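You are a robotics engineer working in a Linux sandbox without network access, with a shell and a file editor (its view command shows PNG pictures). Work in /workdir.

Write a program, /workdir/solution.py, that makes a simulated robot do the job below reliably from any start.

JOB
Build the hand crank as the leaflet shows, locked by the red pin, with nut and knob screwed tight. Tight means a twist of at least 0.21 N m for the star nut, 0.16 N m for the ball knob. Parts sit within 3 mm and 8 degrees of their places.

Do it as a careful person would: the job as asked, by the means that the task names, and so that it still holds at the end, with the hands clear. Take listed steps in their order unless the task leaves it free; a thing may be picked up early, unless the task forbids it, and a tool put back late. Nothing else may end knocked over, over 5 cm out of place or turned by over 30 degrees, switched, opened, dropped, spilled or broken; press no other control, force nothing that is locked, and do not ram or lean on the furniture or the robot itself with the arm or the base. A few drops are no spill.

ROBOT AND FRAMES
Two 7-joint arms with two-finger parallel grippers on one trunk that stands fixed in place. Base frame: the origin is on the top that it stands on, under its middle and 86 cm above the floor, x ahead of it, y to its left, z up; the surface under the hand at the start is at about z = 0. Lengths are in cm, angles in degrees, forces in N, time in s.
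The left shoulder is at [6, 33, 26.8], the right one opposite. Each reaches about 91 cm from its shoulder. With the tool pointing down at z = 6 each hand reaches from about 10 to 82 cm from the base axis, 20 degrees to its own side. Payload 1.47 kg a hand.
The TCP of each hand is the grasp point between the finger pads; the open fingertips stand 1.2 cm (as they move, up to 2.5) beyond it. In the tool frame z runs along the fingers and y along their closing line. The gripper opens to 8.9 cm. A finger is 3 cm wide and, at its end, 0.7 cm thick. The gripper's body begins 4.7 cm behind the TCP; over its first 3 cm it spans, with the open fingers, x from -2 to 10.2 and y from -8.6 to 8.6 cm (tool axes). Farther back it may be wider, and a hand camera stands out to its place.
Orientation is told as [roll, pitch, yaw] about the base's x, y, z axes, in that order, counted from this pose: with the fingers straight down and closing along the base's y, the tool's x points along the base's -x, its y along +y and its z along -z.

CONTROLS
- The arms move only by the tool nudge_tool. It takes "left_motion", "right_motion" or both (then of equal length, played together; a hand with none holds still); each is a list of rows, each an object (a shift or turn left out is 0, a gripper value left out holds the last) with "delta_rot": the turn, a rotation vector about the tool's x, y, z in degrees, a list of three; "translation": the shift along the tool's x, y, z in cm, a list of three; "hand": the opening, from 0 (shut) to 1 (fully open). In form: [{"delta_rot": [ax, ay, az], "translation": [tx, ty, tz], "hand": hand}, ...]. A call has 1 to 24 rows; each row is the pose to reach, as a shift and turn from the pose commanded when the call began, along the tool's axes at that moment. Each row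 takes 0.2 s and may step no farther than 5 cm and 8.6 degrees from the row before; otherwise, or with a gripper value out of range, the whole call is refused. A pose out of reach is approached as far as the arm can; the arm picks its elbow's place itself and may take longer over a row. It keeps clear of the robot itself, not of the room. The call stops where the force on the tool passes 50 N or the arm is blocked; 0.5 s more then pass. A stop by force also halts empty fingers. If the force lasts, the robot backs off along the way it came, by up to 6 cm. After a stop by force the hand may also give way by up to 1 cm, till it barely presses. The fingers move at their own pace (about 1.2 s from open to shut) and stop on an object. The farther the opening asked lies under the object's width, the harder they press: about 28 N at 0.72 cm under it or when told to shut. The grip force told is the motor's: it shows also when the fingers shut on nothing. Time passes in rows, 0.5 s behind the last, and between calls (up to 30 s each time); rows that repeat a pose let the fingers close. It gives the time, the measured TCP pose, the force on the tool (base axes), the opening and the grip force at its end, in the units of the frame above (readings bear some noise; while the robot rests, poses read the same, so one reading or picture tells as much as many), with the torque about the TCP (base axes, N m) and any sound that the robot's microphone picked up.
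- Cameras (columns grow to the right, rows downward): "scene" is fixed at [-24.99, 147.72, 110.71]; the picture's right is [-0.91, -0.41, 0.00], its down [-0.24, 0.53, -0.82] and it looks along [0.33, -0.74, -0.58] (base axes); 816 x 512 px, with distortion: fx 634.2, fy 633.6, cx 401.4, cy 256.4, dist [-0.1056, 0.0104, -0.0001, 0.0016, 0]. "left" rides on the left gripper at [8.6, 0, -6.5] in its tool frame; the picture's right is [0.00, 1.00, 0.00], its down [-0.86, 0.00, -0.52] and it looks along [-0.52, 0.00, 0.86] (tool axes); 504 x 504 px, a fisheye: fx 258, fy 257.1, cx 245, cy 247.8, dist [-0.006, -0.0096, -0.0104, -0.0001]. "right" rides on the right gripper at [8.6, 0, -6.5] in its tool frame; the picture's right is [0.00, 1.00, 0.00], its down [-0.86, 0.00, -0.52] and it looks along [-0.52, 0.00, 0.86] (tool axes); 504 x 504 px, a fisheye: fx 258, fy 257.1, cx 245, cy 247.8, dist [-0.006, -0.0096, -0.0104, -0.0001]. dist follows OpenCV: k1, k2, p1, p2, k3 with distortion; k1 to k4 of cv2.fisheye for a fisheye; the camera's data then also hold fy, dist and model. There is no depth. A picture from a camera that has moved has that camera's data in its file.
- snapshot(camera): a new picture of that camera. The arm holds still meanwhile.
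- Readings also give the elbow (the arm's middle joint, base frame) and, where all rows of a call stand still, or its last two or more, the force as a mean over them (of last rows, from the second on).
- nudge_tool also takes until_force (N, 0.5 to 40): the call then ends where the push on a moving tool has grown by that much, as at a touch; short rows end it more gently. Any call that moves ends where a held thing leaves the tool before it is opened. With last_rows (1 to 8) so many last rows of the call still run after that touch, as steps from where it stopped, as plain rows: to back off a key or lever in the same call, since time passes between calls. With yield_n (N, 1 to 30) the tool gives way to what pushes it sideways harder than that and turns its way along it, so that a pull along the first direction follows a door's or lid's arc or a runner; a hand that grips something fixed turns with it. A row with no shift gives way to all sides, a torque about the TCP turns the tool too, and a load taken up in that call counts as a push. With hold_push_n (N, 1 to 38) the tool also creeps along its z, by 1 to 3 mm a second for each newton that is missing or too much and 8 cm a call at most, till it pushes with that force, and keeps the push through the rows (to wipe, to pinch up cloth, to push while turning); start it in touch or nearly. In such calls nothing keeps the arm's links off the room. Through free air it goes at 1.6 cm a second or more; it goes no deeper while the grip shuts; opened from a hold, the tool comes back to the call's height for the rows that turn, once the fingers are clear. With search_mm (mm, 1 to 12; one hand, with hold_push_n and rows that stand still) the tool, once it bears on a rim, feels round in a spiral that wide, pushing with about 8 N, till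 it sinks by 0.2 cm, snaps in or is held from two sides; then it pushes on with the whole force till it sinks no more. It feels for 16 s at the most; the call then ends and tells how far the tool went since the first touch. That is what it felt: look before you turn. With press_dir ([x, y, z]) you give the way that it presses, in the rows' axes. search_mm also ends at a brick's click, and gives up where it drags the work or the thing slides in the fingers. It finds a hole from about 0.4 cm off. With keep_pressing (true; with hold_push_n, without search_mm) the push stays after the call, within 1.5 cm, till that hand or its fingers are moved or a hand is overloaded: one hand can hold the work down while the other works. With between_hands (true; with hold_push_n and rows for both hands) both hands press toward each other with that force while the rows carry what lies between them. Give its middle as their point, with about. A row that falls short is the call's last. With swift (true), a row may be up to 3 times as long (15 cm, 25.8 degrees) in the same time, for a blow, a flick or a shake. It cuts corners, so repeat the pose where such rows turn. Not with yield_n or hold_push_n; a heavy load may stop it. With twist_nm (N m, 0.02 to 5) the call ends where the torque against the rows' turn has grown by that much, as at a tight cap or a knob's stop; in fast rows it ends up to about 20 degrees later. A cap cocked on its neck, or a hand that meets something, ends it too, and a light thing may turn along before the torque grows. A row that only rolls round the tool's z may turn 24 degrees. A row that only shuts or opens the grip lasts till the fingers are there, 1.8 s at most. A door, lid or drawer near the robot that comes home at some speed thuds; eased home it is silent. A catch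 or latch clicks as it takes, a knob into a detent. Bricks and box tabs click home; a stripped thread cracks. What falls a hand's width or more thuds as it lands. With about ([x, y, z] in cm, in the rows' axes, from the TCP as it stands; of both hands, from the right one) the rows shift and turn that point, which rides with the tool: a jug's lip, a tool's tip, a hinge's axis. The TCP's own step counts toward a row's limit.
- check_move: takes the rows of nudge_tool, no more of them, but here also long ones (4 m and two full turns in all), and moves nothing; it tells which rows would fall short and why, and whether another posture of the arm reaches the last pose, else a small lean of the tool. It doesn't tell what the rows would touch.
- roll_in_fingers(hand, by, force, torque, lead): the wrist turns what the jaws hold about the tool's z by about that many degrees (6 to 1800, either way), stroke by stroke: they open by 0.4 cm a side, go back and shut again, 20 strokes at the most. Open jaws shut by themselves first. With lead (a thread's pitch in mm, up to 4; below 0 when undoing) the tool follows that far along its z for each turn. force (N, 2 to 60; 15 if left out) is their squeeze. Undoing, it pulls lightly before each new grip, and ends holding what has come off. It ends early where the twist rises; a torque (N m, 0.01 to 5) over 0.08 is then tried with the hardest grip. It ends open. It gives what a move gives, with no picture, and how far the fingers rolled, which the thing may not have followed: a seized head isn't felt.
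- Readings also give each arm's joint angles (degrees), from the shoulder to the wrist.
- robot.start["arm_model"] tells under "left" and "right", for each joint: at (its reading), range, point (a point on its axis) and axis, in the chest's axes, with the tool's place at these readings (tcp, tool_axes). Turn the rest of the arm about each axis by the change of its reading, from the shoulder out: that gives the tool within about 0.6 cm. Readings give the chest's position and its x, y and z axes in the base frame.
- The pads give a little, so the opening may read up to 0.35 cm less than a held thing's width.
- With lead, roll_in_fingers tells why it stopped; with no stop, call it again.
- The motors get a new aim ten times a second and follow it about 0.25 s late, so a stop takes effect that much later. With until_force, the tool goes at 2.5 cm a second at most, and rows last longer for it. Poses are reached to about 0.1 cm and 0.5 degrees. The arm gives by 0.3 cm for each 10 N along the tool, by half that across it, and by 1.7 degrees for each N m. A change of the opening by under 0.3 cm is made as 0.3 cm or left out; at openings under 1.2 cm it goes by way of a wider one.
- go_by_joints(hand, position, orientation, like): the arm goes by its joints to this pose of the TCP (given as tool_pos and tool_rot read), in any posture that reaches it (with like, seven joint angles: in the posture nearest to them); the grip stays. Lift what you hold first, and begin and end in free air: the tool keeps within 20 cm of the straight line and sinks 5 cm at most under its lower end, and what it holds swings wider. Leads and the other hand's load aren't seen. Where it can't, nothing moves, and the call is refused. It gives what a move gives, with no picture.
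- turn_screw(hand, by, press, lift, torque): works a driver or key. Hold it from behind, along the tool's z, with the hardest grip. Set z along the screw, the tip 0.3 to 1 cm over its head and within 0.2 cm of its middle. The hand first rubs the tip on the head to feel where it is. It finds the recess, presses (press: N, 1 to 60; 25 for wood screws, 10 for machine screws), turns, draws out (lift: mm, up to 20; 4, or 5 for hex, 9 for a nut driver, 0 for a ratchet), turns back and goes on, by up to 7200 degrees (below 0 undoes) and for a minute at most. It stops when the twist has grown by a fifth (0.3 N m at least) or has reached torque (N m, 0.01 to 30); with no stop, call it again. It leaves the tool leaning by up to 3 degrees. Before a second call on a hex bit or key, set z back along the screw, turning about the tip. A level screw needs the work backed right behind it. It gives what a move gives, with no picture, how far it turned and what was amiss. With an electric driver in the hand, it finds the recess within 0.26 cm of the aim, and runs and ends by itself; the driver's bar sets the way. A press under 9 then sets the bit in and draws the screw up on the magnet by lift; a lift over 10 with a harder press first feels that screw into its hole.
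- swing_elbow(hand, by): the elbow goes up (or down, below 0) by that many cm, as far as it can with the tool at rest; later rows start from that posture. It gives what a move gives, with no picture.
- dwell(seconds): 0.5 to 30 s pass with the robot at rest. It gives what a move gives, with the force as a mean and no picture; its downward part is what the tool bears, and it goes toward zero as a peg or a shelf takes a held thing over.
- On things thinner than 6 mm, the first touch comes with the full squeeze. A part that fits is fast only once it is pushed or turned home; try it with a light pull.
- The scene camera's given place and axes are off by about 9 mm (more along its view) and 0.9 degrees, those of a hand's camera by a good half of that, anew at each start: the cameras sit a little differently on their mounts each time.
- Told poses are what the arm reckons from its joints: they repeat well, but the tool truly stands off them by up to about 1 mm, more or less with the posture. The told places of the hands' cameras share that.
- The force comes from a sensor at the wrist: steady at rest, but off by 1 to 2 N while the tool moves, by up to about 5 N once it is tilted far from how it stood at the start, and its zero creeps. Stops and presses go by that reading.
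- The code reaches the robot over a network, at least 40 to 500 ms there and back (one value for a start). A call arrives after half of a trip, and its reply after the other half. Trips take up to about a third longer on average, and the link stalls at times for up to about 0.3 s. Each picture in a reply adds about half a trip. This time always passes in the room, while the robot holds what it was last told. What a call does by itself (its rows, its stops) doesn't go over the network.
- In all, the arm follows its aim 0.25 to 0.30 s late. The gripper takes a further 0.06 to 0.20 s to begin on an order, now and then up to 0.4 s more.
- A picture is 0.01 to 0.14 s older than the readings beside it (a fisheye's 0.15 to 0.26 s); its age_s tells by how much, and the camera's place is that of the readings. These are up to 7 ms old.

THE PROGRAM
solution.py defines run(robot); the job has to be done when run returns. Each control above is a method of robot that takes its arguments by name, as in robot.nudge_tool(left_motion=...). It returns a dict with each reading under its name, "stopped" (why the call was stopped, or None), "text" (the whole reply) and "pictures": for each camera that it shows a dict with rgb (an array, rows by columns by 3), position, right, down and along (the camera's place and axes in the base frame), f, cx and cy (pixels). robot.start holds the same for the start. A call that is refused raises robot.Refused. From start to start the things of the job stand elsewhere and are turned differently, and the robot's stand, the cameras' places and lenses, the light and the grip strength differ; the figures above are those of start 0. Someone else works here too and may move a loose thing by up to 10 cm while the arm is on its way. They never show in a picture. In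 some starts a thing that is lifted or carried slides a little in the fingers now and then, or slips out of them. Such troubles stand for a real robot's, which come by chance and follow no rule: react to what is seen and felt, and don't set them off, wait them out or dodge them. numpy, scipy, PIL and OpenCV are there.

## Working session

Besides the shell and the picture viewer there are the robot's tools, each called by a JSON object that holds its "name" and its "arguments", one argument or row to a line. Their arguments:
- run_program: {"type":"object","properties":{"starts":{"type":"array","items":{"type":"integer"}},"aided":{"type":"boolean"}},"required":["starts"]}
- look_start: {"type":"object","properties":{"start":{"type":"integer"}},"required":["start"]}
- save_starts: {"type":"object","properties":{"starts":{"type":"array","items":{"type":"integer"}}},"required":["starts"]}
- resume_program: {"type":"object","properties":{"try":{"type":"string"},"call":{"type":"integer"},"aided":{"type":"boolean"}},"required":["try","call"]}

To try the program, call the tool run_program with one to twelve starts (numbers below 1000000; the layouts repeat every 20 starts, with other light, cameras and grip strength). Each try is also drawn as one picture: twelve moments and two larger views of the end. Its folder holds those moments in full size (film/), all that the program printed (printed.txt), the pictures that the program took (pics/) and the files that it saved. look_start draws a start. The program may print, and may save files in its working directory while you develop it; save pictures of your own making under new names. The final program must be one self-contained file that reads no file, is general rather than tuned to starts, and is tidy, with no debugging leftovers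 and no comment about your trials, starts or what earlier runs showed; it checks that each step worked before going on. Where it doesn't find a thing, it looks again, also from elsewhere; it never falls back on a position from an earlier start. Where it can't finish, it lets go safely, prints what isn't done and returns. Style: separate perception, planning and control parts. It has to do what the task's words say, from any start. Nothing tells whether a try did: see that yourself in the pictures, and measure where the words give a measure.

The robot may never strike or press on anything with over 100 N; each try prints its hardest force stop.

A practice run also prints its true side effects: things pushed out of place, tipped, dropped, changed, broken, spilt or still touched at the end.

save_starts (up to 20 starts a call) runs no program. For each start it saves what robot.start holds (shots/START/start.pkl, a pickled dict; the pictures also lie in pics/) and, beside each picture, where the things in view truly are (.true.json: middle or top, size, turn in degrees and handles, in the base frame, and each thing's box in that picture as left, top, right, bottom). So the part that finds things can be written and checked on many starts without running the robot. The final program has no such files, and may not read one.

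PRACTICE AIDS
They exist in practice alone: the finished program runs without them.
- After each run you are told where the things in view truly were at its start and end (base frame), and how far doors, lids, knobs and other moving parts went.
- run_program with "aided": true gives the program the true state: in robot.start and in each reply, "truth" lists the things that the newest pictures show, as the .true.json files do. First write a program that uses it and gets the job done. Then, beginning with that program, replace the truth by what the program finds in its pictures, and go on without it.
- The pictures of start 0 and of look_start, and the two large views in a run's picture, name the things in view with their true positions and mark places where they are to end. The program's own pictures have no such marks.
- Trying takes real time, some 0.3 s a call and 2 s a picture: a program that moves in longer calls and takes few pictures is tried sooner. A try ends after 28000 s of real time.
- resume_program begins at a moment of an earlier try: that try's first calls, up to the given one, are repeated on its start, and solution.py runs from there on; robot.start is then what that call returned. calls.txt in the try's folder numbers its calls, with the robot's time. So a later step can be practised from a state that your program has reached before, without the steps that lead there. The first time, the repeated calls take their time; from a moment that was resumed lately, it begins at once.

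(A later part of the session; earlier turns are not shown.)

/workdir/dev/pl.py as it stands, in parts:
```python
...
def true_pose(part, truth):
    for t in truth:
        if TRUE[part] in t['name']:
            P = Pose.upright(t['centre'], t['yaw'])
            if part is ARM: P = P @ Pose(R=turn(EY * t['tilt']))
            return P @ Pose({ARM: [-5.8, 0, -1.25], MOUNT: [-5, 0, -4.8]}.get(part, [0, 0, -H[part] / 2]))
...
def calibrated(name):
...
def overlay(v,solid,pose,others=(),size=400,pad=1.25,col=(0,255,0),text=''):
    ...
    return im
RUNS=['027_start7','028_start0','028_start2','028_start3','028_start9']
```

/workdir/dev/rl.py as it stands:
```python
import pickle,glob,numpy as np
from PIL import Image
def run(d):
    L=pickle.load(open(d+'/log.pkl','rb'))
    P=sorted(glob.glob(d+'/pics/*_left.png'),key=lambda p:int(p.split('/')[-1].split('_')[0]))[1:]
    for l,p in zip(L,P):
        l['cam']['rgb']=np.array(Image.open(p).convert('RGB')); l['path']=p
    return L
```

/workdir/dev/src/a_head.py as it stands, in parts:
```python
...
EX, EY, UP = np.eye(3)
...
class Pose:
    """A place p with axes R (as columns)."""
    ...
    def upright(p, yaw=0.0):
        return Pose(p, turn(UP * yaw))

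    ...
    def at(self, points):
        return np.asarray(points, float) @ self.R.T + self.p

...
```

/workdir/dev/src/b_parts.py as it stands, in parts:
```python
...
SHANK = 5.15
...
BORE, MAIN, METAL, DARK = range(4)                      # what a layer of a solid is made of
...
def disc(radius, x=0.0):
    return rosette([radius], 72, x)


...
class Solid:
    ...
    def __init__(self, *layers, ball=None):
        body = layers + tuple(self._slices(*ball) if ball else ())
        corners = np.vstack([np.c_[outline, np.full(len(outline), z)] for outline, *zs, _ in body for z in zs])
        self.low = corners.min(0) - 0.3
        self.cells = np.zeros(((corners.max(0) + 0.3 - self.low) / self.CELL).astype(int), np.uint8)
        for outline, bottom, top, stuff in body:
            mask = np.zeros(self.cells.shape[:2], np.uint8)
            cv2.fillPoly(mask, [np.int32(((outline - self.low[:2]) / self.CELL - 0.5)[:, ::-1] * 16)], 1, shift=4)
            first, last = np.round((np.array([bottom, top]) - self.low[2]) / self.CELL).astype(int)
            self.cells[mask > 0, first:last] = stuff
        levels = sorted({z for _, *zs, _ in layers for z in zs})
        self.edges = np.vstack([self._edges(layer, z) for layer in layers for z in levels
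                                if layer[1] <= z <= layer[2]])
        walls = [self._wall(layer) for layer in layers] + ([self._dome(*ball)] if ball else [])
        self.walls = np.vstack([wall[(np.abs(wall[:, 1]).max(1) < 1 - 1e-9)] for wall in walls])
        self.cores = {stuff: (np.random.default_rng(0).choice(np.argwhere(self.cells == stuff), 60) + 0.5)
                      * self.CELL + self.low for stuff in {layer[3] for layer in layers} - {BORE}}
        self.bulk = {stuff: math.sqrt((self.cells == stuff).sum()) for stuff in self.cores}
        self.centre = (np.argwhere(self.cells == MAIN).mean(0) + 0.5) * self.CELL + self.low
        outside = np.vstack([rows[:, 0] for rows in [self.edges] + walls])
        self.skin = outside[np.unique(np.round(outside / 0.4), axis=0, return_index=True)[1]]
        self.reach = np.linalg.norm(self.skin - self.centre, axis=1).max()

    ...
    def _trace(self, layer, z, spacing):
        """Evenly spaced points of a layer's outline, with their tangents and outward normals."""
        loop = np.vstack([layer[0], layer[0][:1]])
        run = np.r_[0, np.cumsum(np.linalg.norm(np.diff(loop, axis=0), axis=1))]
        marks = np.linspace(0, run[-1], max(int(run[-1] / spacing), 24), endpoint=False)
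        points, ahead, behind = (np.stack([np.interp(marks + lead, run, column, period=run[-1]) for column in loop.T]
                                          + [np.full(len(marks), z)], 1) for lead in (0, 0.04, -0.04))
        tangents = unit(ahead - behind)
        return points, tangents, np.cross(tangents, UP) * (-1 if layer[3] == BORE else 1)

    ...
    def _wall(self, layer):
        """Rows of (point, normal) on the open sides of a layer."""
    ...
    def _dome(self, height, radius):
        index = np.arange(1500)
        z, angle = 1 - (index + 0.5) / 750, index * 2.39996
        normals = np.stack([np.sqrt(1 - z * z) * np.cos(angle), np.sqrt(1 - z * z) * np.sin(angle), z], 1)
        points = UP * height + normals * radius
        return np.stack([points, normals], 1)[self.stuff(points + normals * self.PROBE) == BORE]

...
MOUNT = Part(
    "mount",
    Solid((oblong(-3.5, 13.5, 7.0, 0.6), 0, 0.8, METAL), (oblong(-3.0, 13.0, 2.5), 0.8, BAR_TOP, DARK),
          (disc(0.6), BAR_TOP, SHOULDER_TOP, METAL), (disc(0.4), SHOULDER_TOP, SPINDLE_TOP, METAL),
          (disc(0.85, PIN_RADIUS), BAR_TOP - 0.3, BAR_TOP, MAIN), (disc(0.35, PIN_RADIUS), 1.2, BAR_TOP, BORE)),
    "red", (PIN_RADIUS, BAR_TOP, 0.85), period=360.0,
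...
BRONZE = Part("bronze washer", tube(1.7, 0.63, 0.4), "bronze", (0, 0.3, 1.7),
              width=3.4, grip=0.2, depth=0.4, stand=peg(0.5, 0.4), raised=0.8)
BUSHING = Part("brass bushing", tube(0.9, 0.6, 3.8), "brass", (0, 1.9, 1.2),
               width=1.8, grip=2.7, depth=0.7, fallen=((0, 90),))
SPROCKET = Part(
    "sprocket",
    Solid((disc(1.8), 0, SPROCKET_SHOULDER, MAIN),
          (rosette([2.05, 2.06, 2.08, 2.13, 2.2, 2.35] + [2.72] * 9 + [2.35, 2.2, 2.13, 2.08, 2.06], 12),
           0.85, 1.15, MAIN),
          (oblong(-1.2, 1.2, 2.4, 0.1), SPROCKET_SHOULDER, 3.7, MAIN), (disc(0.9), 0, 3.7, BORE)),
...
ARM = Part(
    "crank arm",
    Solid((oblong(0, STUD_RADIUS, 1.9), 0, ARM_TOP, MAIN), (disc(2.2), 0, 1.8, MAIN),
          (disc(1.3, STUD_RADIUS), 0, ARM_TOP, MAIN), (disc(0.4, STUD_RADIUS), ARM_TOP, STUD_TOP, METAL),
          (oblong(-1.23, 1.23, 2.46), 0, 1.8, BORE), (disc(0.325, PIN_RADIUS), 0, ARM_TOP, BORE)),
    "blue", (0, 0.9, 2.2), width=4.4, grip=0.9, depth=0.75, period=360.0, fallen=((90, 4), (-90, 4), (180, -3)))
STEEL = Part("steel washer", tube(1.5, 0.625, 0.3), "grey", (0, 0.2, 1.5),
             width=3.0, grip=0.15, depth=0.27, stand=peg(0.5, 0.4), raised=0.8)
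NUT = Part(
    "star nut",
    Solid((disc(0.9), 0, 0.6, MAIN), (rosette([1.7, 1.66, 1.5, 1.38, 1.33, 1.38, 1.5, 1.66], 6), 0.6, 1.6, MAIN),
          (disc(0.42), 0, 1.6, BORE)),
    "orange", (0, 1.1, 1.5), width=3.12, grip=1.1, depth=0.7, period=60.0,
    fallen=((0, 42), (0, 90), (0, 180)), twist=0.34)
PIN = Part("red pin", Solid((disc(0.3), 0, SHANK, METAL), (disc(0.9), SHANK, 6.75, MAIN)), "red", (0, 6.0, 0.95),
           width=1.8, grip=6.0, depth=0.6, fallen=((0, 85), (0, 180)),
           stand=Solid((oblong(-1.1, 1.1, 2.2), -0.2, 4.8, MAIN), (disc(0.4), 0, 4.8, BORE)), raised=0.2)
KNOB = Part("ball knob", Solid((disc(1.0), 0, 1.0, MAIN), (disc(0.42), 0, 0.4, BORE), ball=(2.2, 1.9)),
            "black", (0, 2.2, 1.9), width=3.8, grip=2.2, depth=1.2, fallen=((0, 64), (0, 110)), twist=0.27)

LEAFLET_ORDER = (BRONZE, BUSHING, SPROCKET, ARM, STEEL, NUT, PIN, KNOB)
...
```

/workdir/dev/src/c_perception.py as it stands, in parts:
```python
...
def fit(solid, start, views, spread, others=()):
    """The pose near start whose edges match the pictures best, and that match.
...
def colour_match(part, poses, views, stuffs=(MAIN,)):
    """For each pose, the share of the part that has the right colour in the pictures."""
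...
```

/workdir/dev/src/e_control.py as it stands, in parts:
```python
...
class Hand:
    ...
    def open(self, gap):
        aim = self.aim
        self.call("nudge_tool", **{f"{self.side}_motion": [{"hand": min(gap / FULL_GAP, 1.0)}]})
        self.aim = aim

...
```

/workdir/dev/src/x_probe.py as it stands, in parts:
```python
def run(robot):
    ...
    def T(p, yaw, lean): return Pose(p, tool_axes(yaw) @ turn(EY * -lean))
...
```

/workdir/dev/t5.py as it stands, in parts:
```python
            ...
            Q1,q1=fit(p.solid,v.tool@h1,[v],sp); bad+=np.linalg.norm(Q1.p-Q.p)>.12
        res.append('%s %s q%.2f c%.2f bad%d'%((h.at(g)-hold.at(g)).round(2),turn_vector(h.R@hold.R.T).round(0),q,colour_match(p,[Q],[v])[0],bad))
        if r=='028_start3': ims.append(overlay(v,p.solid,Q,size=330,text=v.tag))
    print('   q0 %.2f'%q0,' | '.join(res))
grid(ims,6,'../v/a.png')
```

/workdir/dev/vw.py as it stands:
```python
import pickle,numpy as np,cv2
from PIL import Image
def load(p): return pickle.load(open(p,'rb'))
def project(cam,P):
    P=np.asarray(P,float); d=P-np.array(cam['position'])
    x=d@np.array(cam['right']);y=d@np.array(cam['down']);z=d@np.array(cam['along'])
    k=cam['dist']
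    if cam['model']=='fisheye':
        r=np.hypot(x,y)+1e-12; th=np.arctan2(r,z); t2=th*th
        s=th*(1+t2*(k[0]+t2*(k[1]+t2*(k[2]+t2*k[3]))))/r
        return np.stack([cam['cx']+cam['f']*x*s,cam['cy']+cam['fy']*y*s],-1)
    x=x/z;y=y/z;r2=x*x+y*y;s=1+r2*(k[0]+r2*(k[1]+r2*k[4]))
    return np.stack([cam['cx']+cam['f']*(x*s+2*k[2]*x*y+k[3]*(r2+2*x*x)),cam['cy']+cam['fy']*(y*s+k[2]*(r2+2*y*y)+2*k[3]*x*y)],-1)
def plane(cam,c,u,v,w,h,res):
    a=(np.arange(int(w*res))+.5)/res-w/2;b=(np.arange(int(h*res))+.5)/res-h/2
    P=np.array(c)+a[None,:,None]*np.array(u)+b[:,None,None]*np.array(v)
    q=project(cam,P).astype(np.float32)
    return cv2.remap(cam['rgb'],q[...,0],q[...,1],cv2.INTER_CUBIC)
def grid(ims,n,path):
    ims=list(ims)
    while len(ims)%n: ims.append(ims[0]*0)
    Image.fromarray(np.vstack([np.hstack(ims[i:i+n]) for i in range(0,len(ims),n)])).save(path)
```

View /workdir/v/a.png

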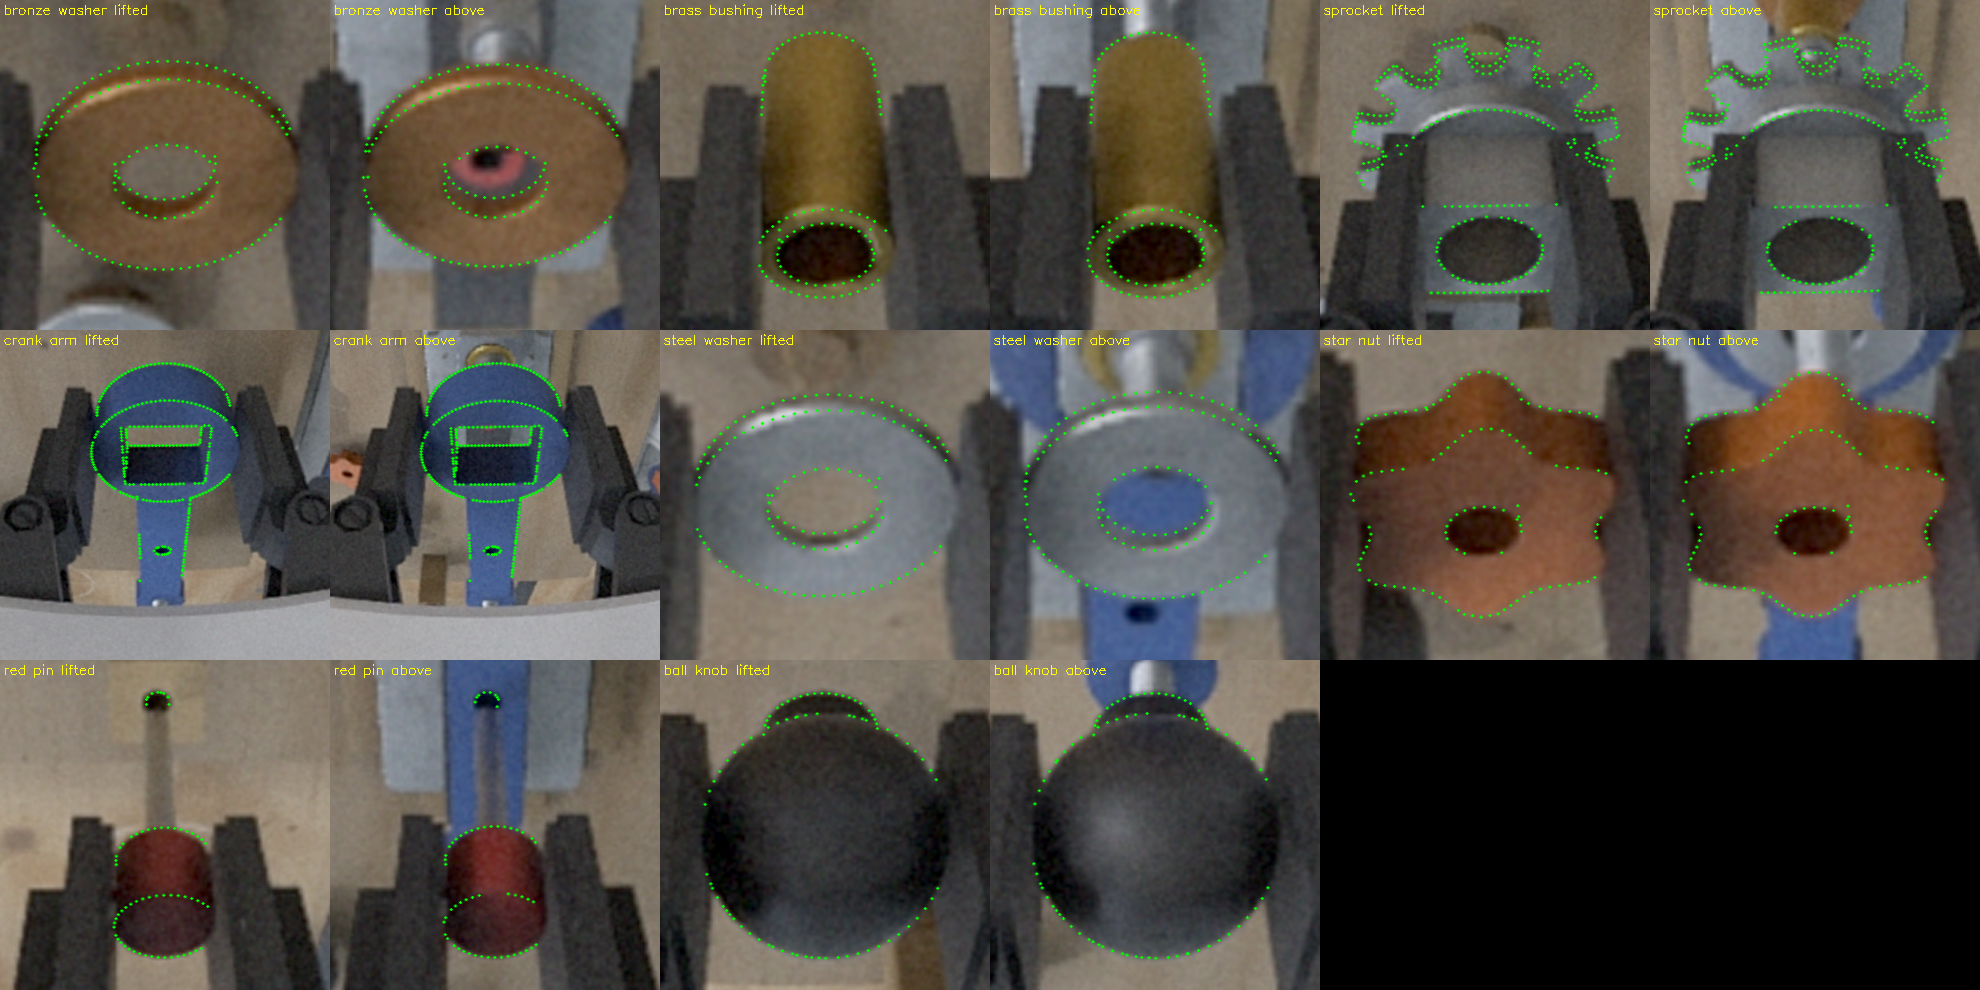

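```bash
cd /workdir/dev; python - <<'E'
s=open('src/b_parts.py').read()
s=s.replace('''        walls = [self._wall(layer) for layer in layers] + ([self._dome(*ball)] if ball else [])
        self.walls = np.vstack([wall[(np.abs(wall[:, 1]).max(1) < 1 - 1e-9)] for wall in walls])
''','''        walls = [self._wall(layer) for layer in layers] + ([self._dome(*ball)] if ball else [])
        self.walls = np.vstack([wall[np.abs(wall[:, 1]).max(1) < 1 - 1e-9] for wall in walls])
''')
s=s.replace("marks = np.linspace(0, run[-1], max(int(run[-1] / spacing), 24), endpoint=False)","count = max(int(run[-1] / spacing), 60)\n        marks = (np.arange(count) + 0.3) * run[-1] / count")
s=s.replace("(disc(1.0), 0, 1.0, MAIN), (disc(0.42), 0, 0.4, BORE), ball=(2.2, 1.9)","(disc(1.1), 0, 1.0, MAIN), (disc(0.42), 0, 0.4, BORE), ball=(2.25, 1.9)").replace('(0, 2.2, 1.9), width=3.8, grip=2.2, depth=1.2','(0, 2.25, 1.9), width=3.8, grip=2.25, depth=1.25')
s=s.replace("(disc(2.2), 0, 1.8, MAIN)","(disc(2.18), 0, 1.75, MAIN)").replace("2.46), 0, 1.8, BORE)","2.46), 0, 1.75, BORE)").replace("(disc(0.9), SHANK, 6.75, MAIN)","(disc(0.88), SHANK, 6.75, MAIN)")
open('src/b_parts.py','w').write(s)
E
cat > t6.py <<'E'
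from pl import *
ims=[]
for p in LEAFLET_ORDER:
  print(p.name)
  for r in RUNS:
    V=calibrated(r); T={v.tag:v for v in V}
    if p.name+' done' not in T: continue
    v=T[p.name+' done']; M=true_pose(MOUNT,v.truth)
    prev=LEAFLET_ORDER[:LEAFLET_ORDER.index(p)]
    F={BRONZE:3.3,BUSHING:3.7,SPROCKET:3.7,ARM:5.6,STEEL:7.5,NUT:7.8}
    def goal(q,M):
        if q is ARM: 
            A=true_pose(ARM,v.truth); return Pose(M.at([0,0,5.6]),A.R)
        if q in F: return M@Pose([0,0,F[q]])
        A=goal(ARM,M)
        return Pose(A.at([6.5,0,1.2])-UP*SHANK) if q is PIN else A@Pose([12.5,0,1.2])
    oth=[(q.solid,goal(q,M)) for q in prev]
    M2,qm=fit(MOUNT.solid,M,[v],[.15,.15,0,0,0,1],oth+[(p.solid,goal(p,M))])
    G=goal(p,M2); oth=[(q.solid,goal(q,M2)) for q in prev]+[(MOUNT.solid,M2)]
    sp=[.04,.04,.3,2,2,6*bool(p.period)] if p is not STEEL else [.12,.12,.12,6,6,0]
    Q,q=max((fit(p.solid,G@Pose.upright([0,0,0],s),[v],sp,oth) for s in (np.arange(0,p.period,20) if 0<p.period<360 else [0])),key=lambda a:a[1])
    Q1,q1=fit(p.solid,Pose(G.p+UP*1.5,Q.R),[v],sp,oth)
    print('   M',(M2.p-M.p)[:2].round(2),'%.2f'%qm,(Q.p-G.p).round(2),'tilt %.1f yaw %.1f'%(Q.tilt,Q.yaw),'q%.2f c%.2f'%(q,colour_match(p,[Q],[v])[0]),'| from high',(Q1.p-G.p)[2].round(2),'%.2f'%q1)
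    if r=='028_start3' or (p is STEEL): ims.append(overlay(v,p.solid,Q,oth,size=330,text=v.tag+r[3:]))
grid(ims,6,'../v/a.png')
E
python t6.py
```

```text
bronze washer
   M [ 0.05 -0.04] 0.85 [ 0.01 -0.01  0.1 ] tilt 0.2 yaw -90.1 q0.95 c0.61 | from high 0.41 0.95
   M [-0.1  -0.04] 0.83 [0.   0.01 0.07] tilt 0.3 yaw -90.0 q0.97 c0.55 | from high 0.56 0.97
   M [0.05 0.14] 0.84 [0.01 0.01 0.11] tilt 0.1 yaw -89.9 q0.96 c0.52 | from high 0.71 0.96
   M [0.01 0.03] 0.83 [0.01 0.02 0.03] tilt 0.3 yaw -89.8 q0.98 c0.61 | from high 0.56 0.98
   M [ 0.13 -0.01] 0.83 [0.   0.02 0.16] tilt 0.4 yaw -90.2 q0.97 c0.56 | from high 0.65 0.98
brass bushing
   M [ 0.04 -0.03] 0.83 [-0.02 -0.02  0.02] tilt 1.0 yaw -90.1 q0.36 c0.35 | from high 1.34 0.44
   M [-0.12 -0.03] 0.79 [-0.01 -0.03  0.  ] tilt 1.5 yaw -90.0 q0.64 c0.32 | from high 1.02 0.42
   M [0.08 0.14] 0.84 [0.01 0.02 0.1 ] tilt 0.9 yaw -89.8 q0.56 c0.31 | from high 1.0 0.46
   M [0.01 0.04] 0.81 [-0.    0.01  0.05] tilt 0.1 yaw -89.8 q0.54 c0.30 | from high 0.87 0.48
   M [ 0.14 -0.  ] 0.80 [0.02 0.04 0.08] tilt 1.5 yaw -90.2 q0.42 c0.37 | from high 1.5 0.33
sprocket
   M [-0.02 -0.04] 0.83 [-0.06  0.01 -0.  ] tilt 0.6 yaw -0.5 q0.70 c0.75 | from high 1.33 0.40
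   M [-0.1  -0.02] 0.79 [0.02 0.01 0.1 ] tilt 0.5 yaw -89.9 q0.74 c0.78 | from high 1.24 0.40
   M [0.04 0.14] 0.85 [-0.01 -0.01  0.21] tilt 0.2 yaw -0.3 q0.79 c0.74 | from high 0.98 0.56
   M [-0.02  0.1 ] 0.79 [-0.02  0.04  0.01] tilt 0.2 yaw -0.4 q0.68 c0.78 | from high 1.85 0.37
   M [ 0.06 -0.09] 0.80 [-0.02  0.04  0.17] tilt 0.3 yaw -0.2 q0.69 c0.76 | from high 0.74 0.57
crank arm
   M [-0.09 -0.  ] 0.81 [0.01 0.04 0.07] tilt 3.3 yaw -89.9 q0.85 c0.86 | from high 0.17 0.78
   M [0.01 0.13] 0.89 [-0.01  0.01  0.1 ] tilt 3.5 yaw -89.9 q0.92 c0.86 | from high 0.26 0.92
   M [0.08 0.1 ] 0.85 [-0.02  0.05  0.05] tilt 3.4 yaw -90.0 q0.88 c0.86 | from high 0.2 0.90
   M [ 0.09 -0.1 ] 0.91 [-0.01  0.05  0.12] tilt 3.4 yaw -89.9 q0.90 c0.87 | from high 0.22 0.88
steel washer
   M [-0.1  -0.04] 0.85 [ 0.02 -0.02  0.05] tilt 0.4 yaw -89.8 q0.95 c0.86 | from high 1.41 0.67
   M [0.03 0.13] 0.90 [0.08 0.   0.04] tilt 1.3 yaw -89.9 q0.93 c0.89 | from high 1.48 0.58
   M [0.06 0.08] 0.86 [ 0.03 -0.    0.06] tilt 1.7 yaw -89.8 q0.98 c0.85 | from high 1.37 0.74
   M [-0.03 -0.09] 0.84 [ 0.18 -0.08  0.05] tilt 1.3 yaw -89.6 q0.93 c0.82 | from high 1.5 0.65
star nut
   M [-0.11 -0.04] 0.85 [0.01 0.02 0.  ] tilt 1.1 yaw -49.5 q0.40 c0.82 | from high 0.09 0.38
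   M [0.07 0.06] 0.90 [0.   0.   0.03] tilt 0.4 yaw -49.2 q0.30 c0.77 | from high 0.12 0.29
   M [0.04 0.03] 0.86 [ 0.01  0.01 -0.01] tilt 0.7 yaw -47.2 q0.33 c0.83 | from high 0.09 0.33
   M [ 0.09 -0.1 ] 0.79 [ 0.01 -0.01  0.36] tilt 0.5 yaw -91.4 q0.32 c0.86 | from high 0.46 0.29
red pin
   M [-0.08 -0.03] 0.80 [-0.08 -0.06 -0.06] tilt 1.5 yaw -0.0 q0.53 c0.81 | from high 0.3 0.40
   M [0.08 0.07] 0.80 [ 0.06 -0.03  0.04] tilt 1.1 yaw 0.0 q0.45 c0.85 | from high 0.35 0.31
   M [0.05 0.08] 0.83 [-0.02 -0.03 -0.05] tilt 0.4 yaw -0.0 q0.41 c0.84 | from high 0.26 0.30
   M [ 0.14 -0.08] 0.82 [0.03 0.17 0.2 ] tilt 1.6 yaw -0.0 q0.31 c0.85 | from high 0.15 0.35
ball knob
   M [-0.07  0.  ] 0.96 [ 0.11 -0.01 -0.02] tilt 4.1 yaw -92.0 q0.98 c0.70 | from high 0.33 0.98
   M [0.13 0.05] 0.87 [ 0.03 -0.01 -0.07] tilt 3.1 yaw -90.0 q0.99 c0.74 | from high 0.13 0.99
   M [0.05 0.05] 0.82 [ 0.02 -0.   -0.05] tilt 4.0 yaw -91.0 q0.96 c0.72 | from high 0.18 0.95
   M [ 0.01 -0.1 ] 0.88 [-0.03 -0.    0.  ] tilt 4.1 yaw -103.0 q0.99 c0.71 | from high 0.28 0.96
```

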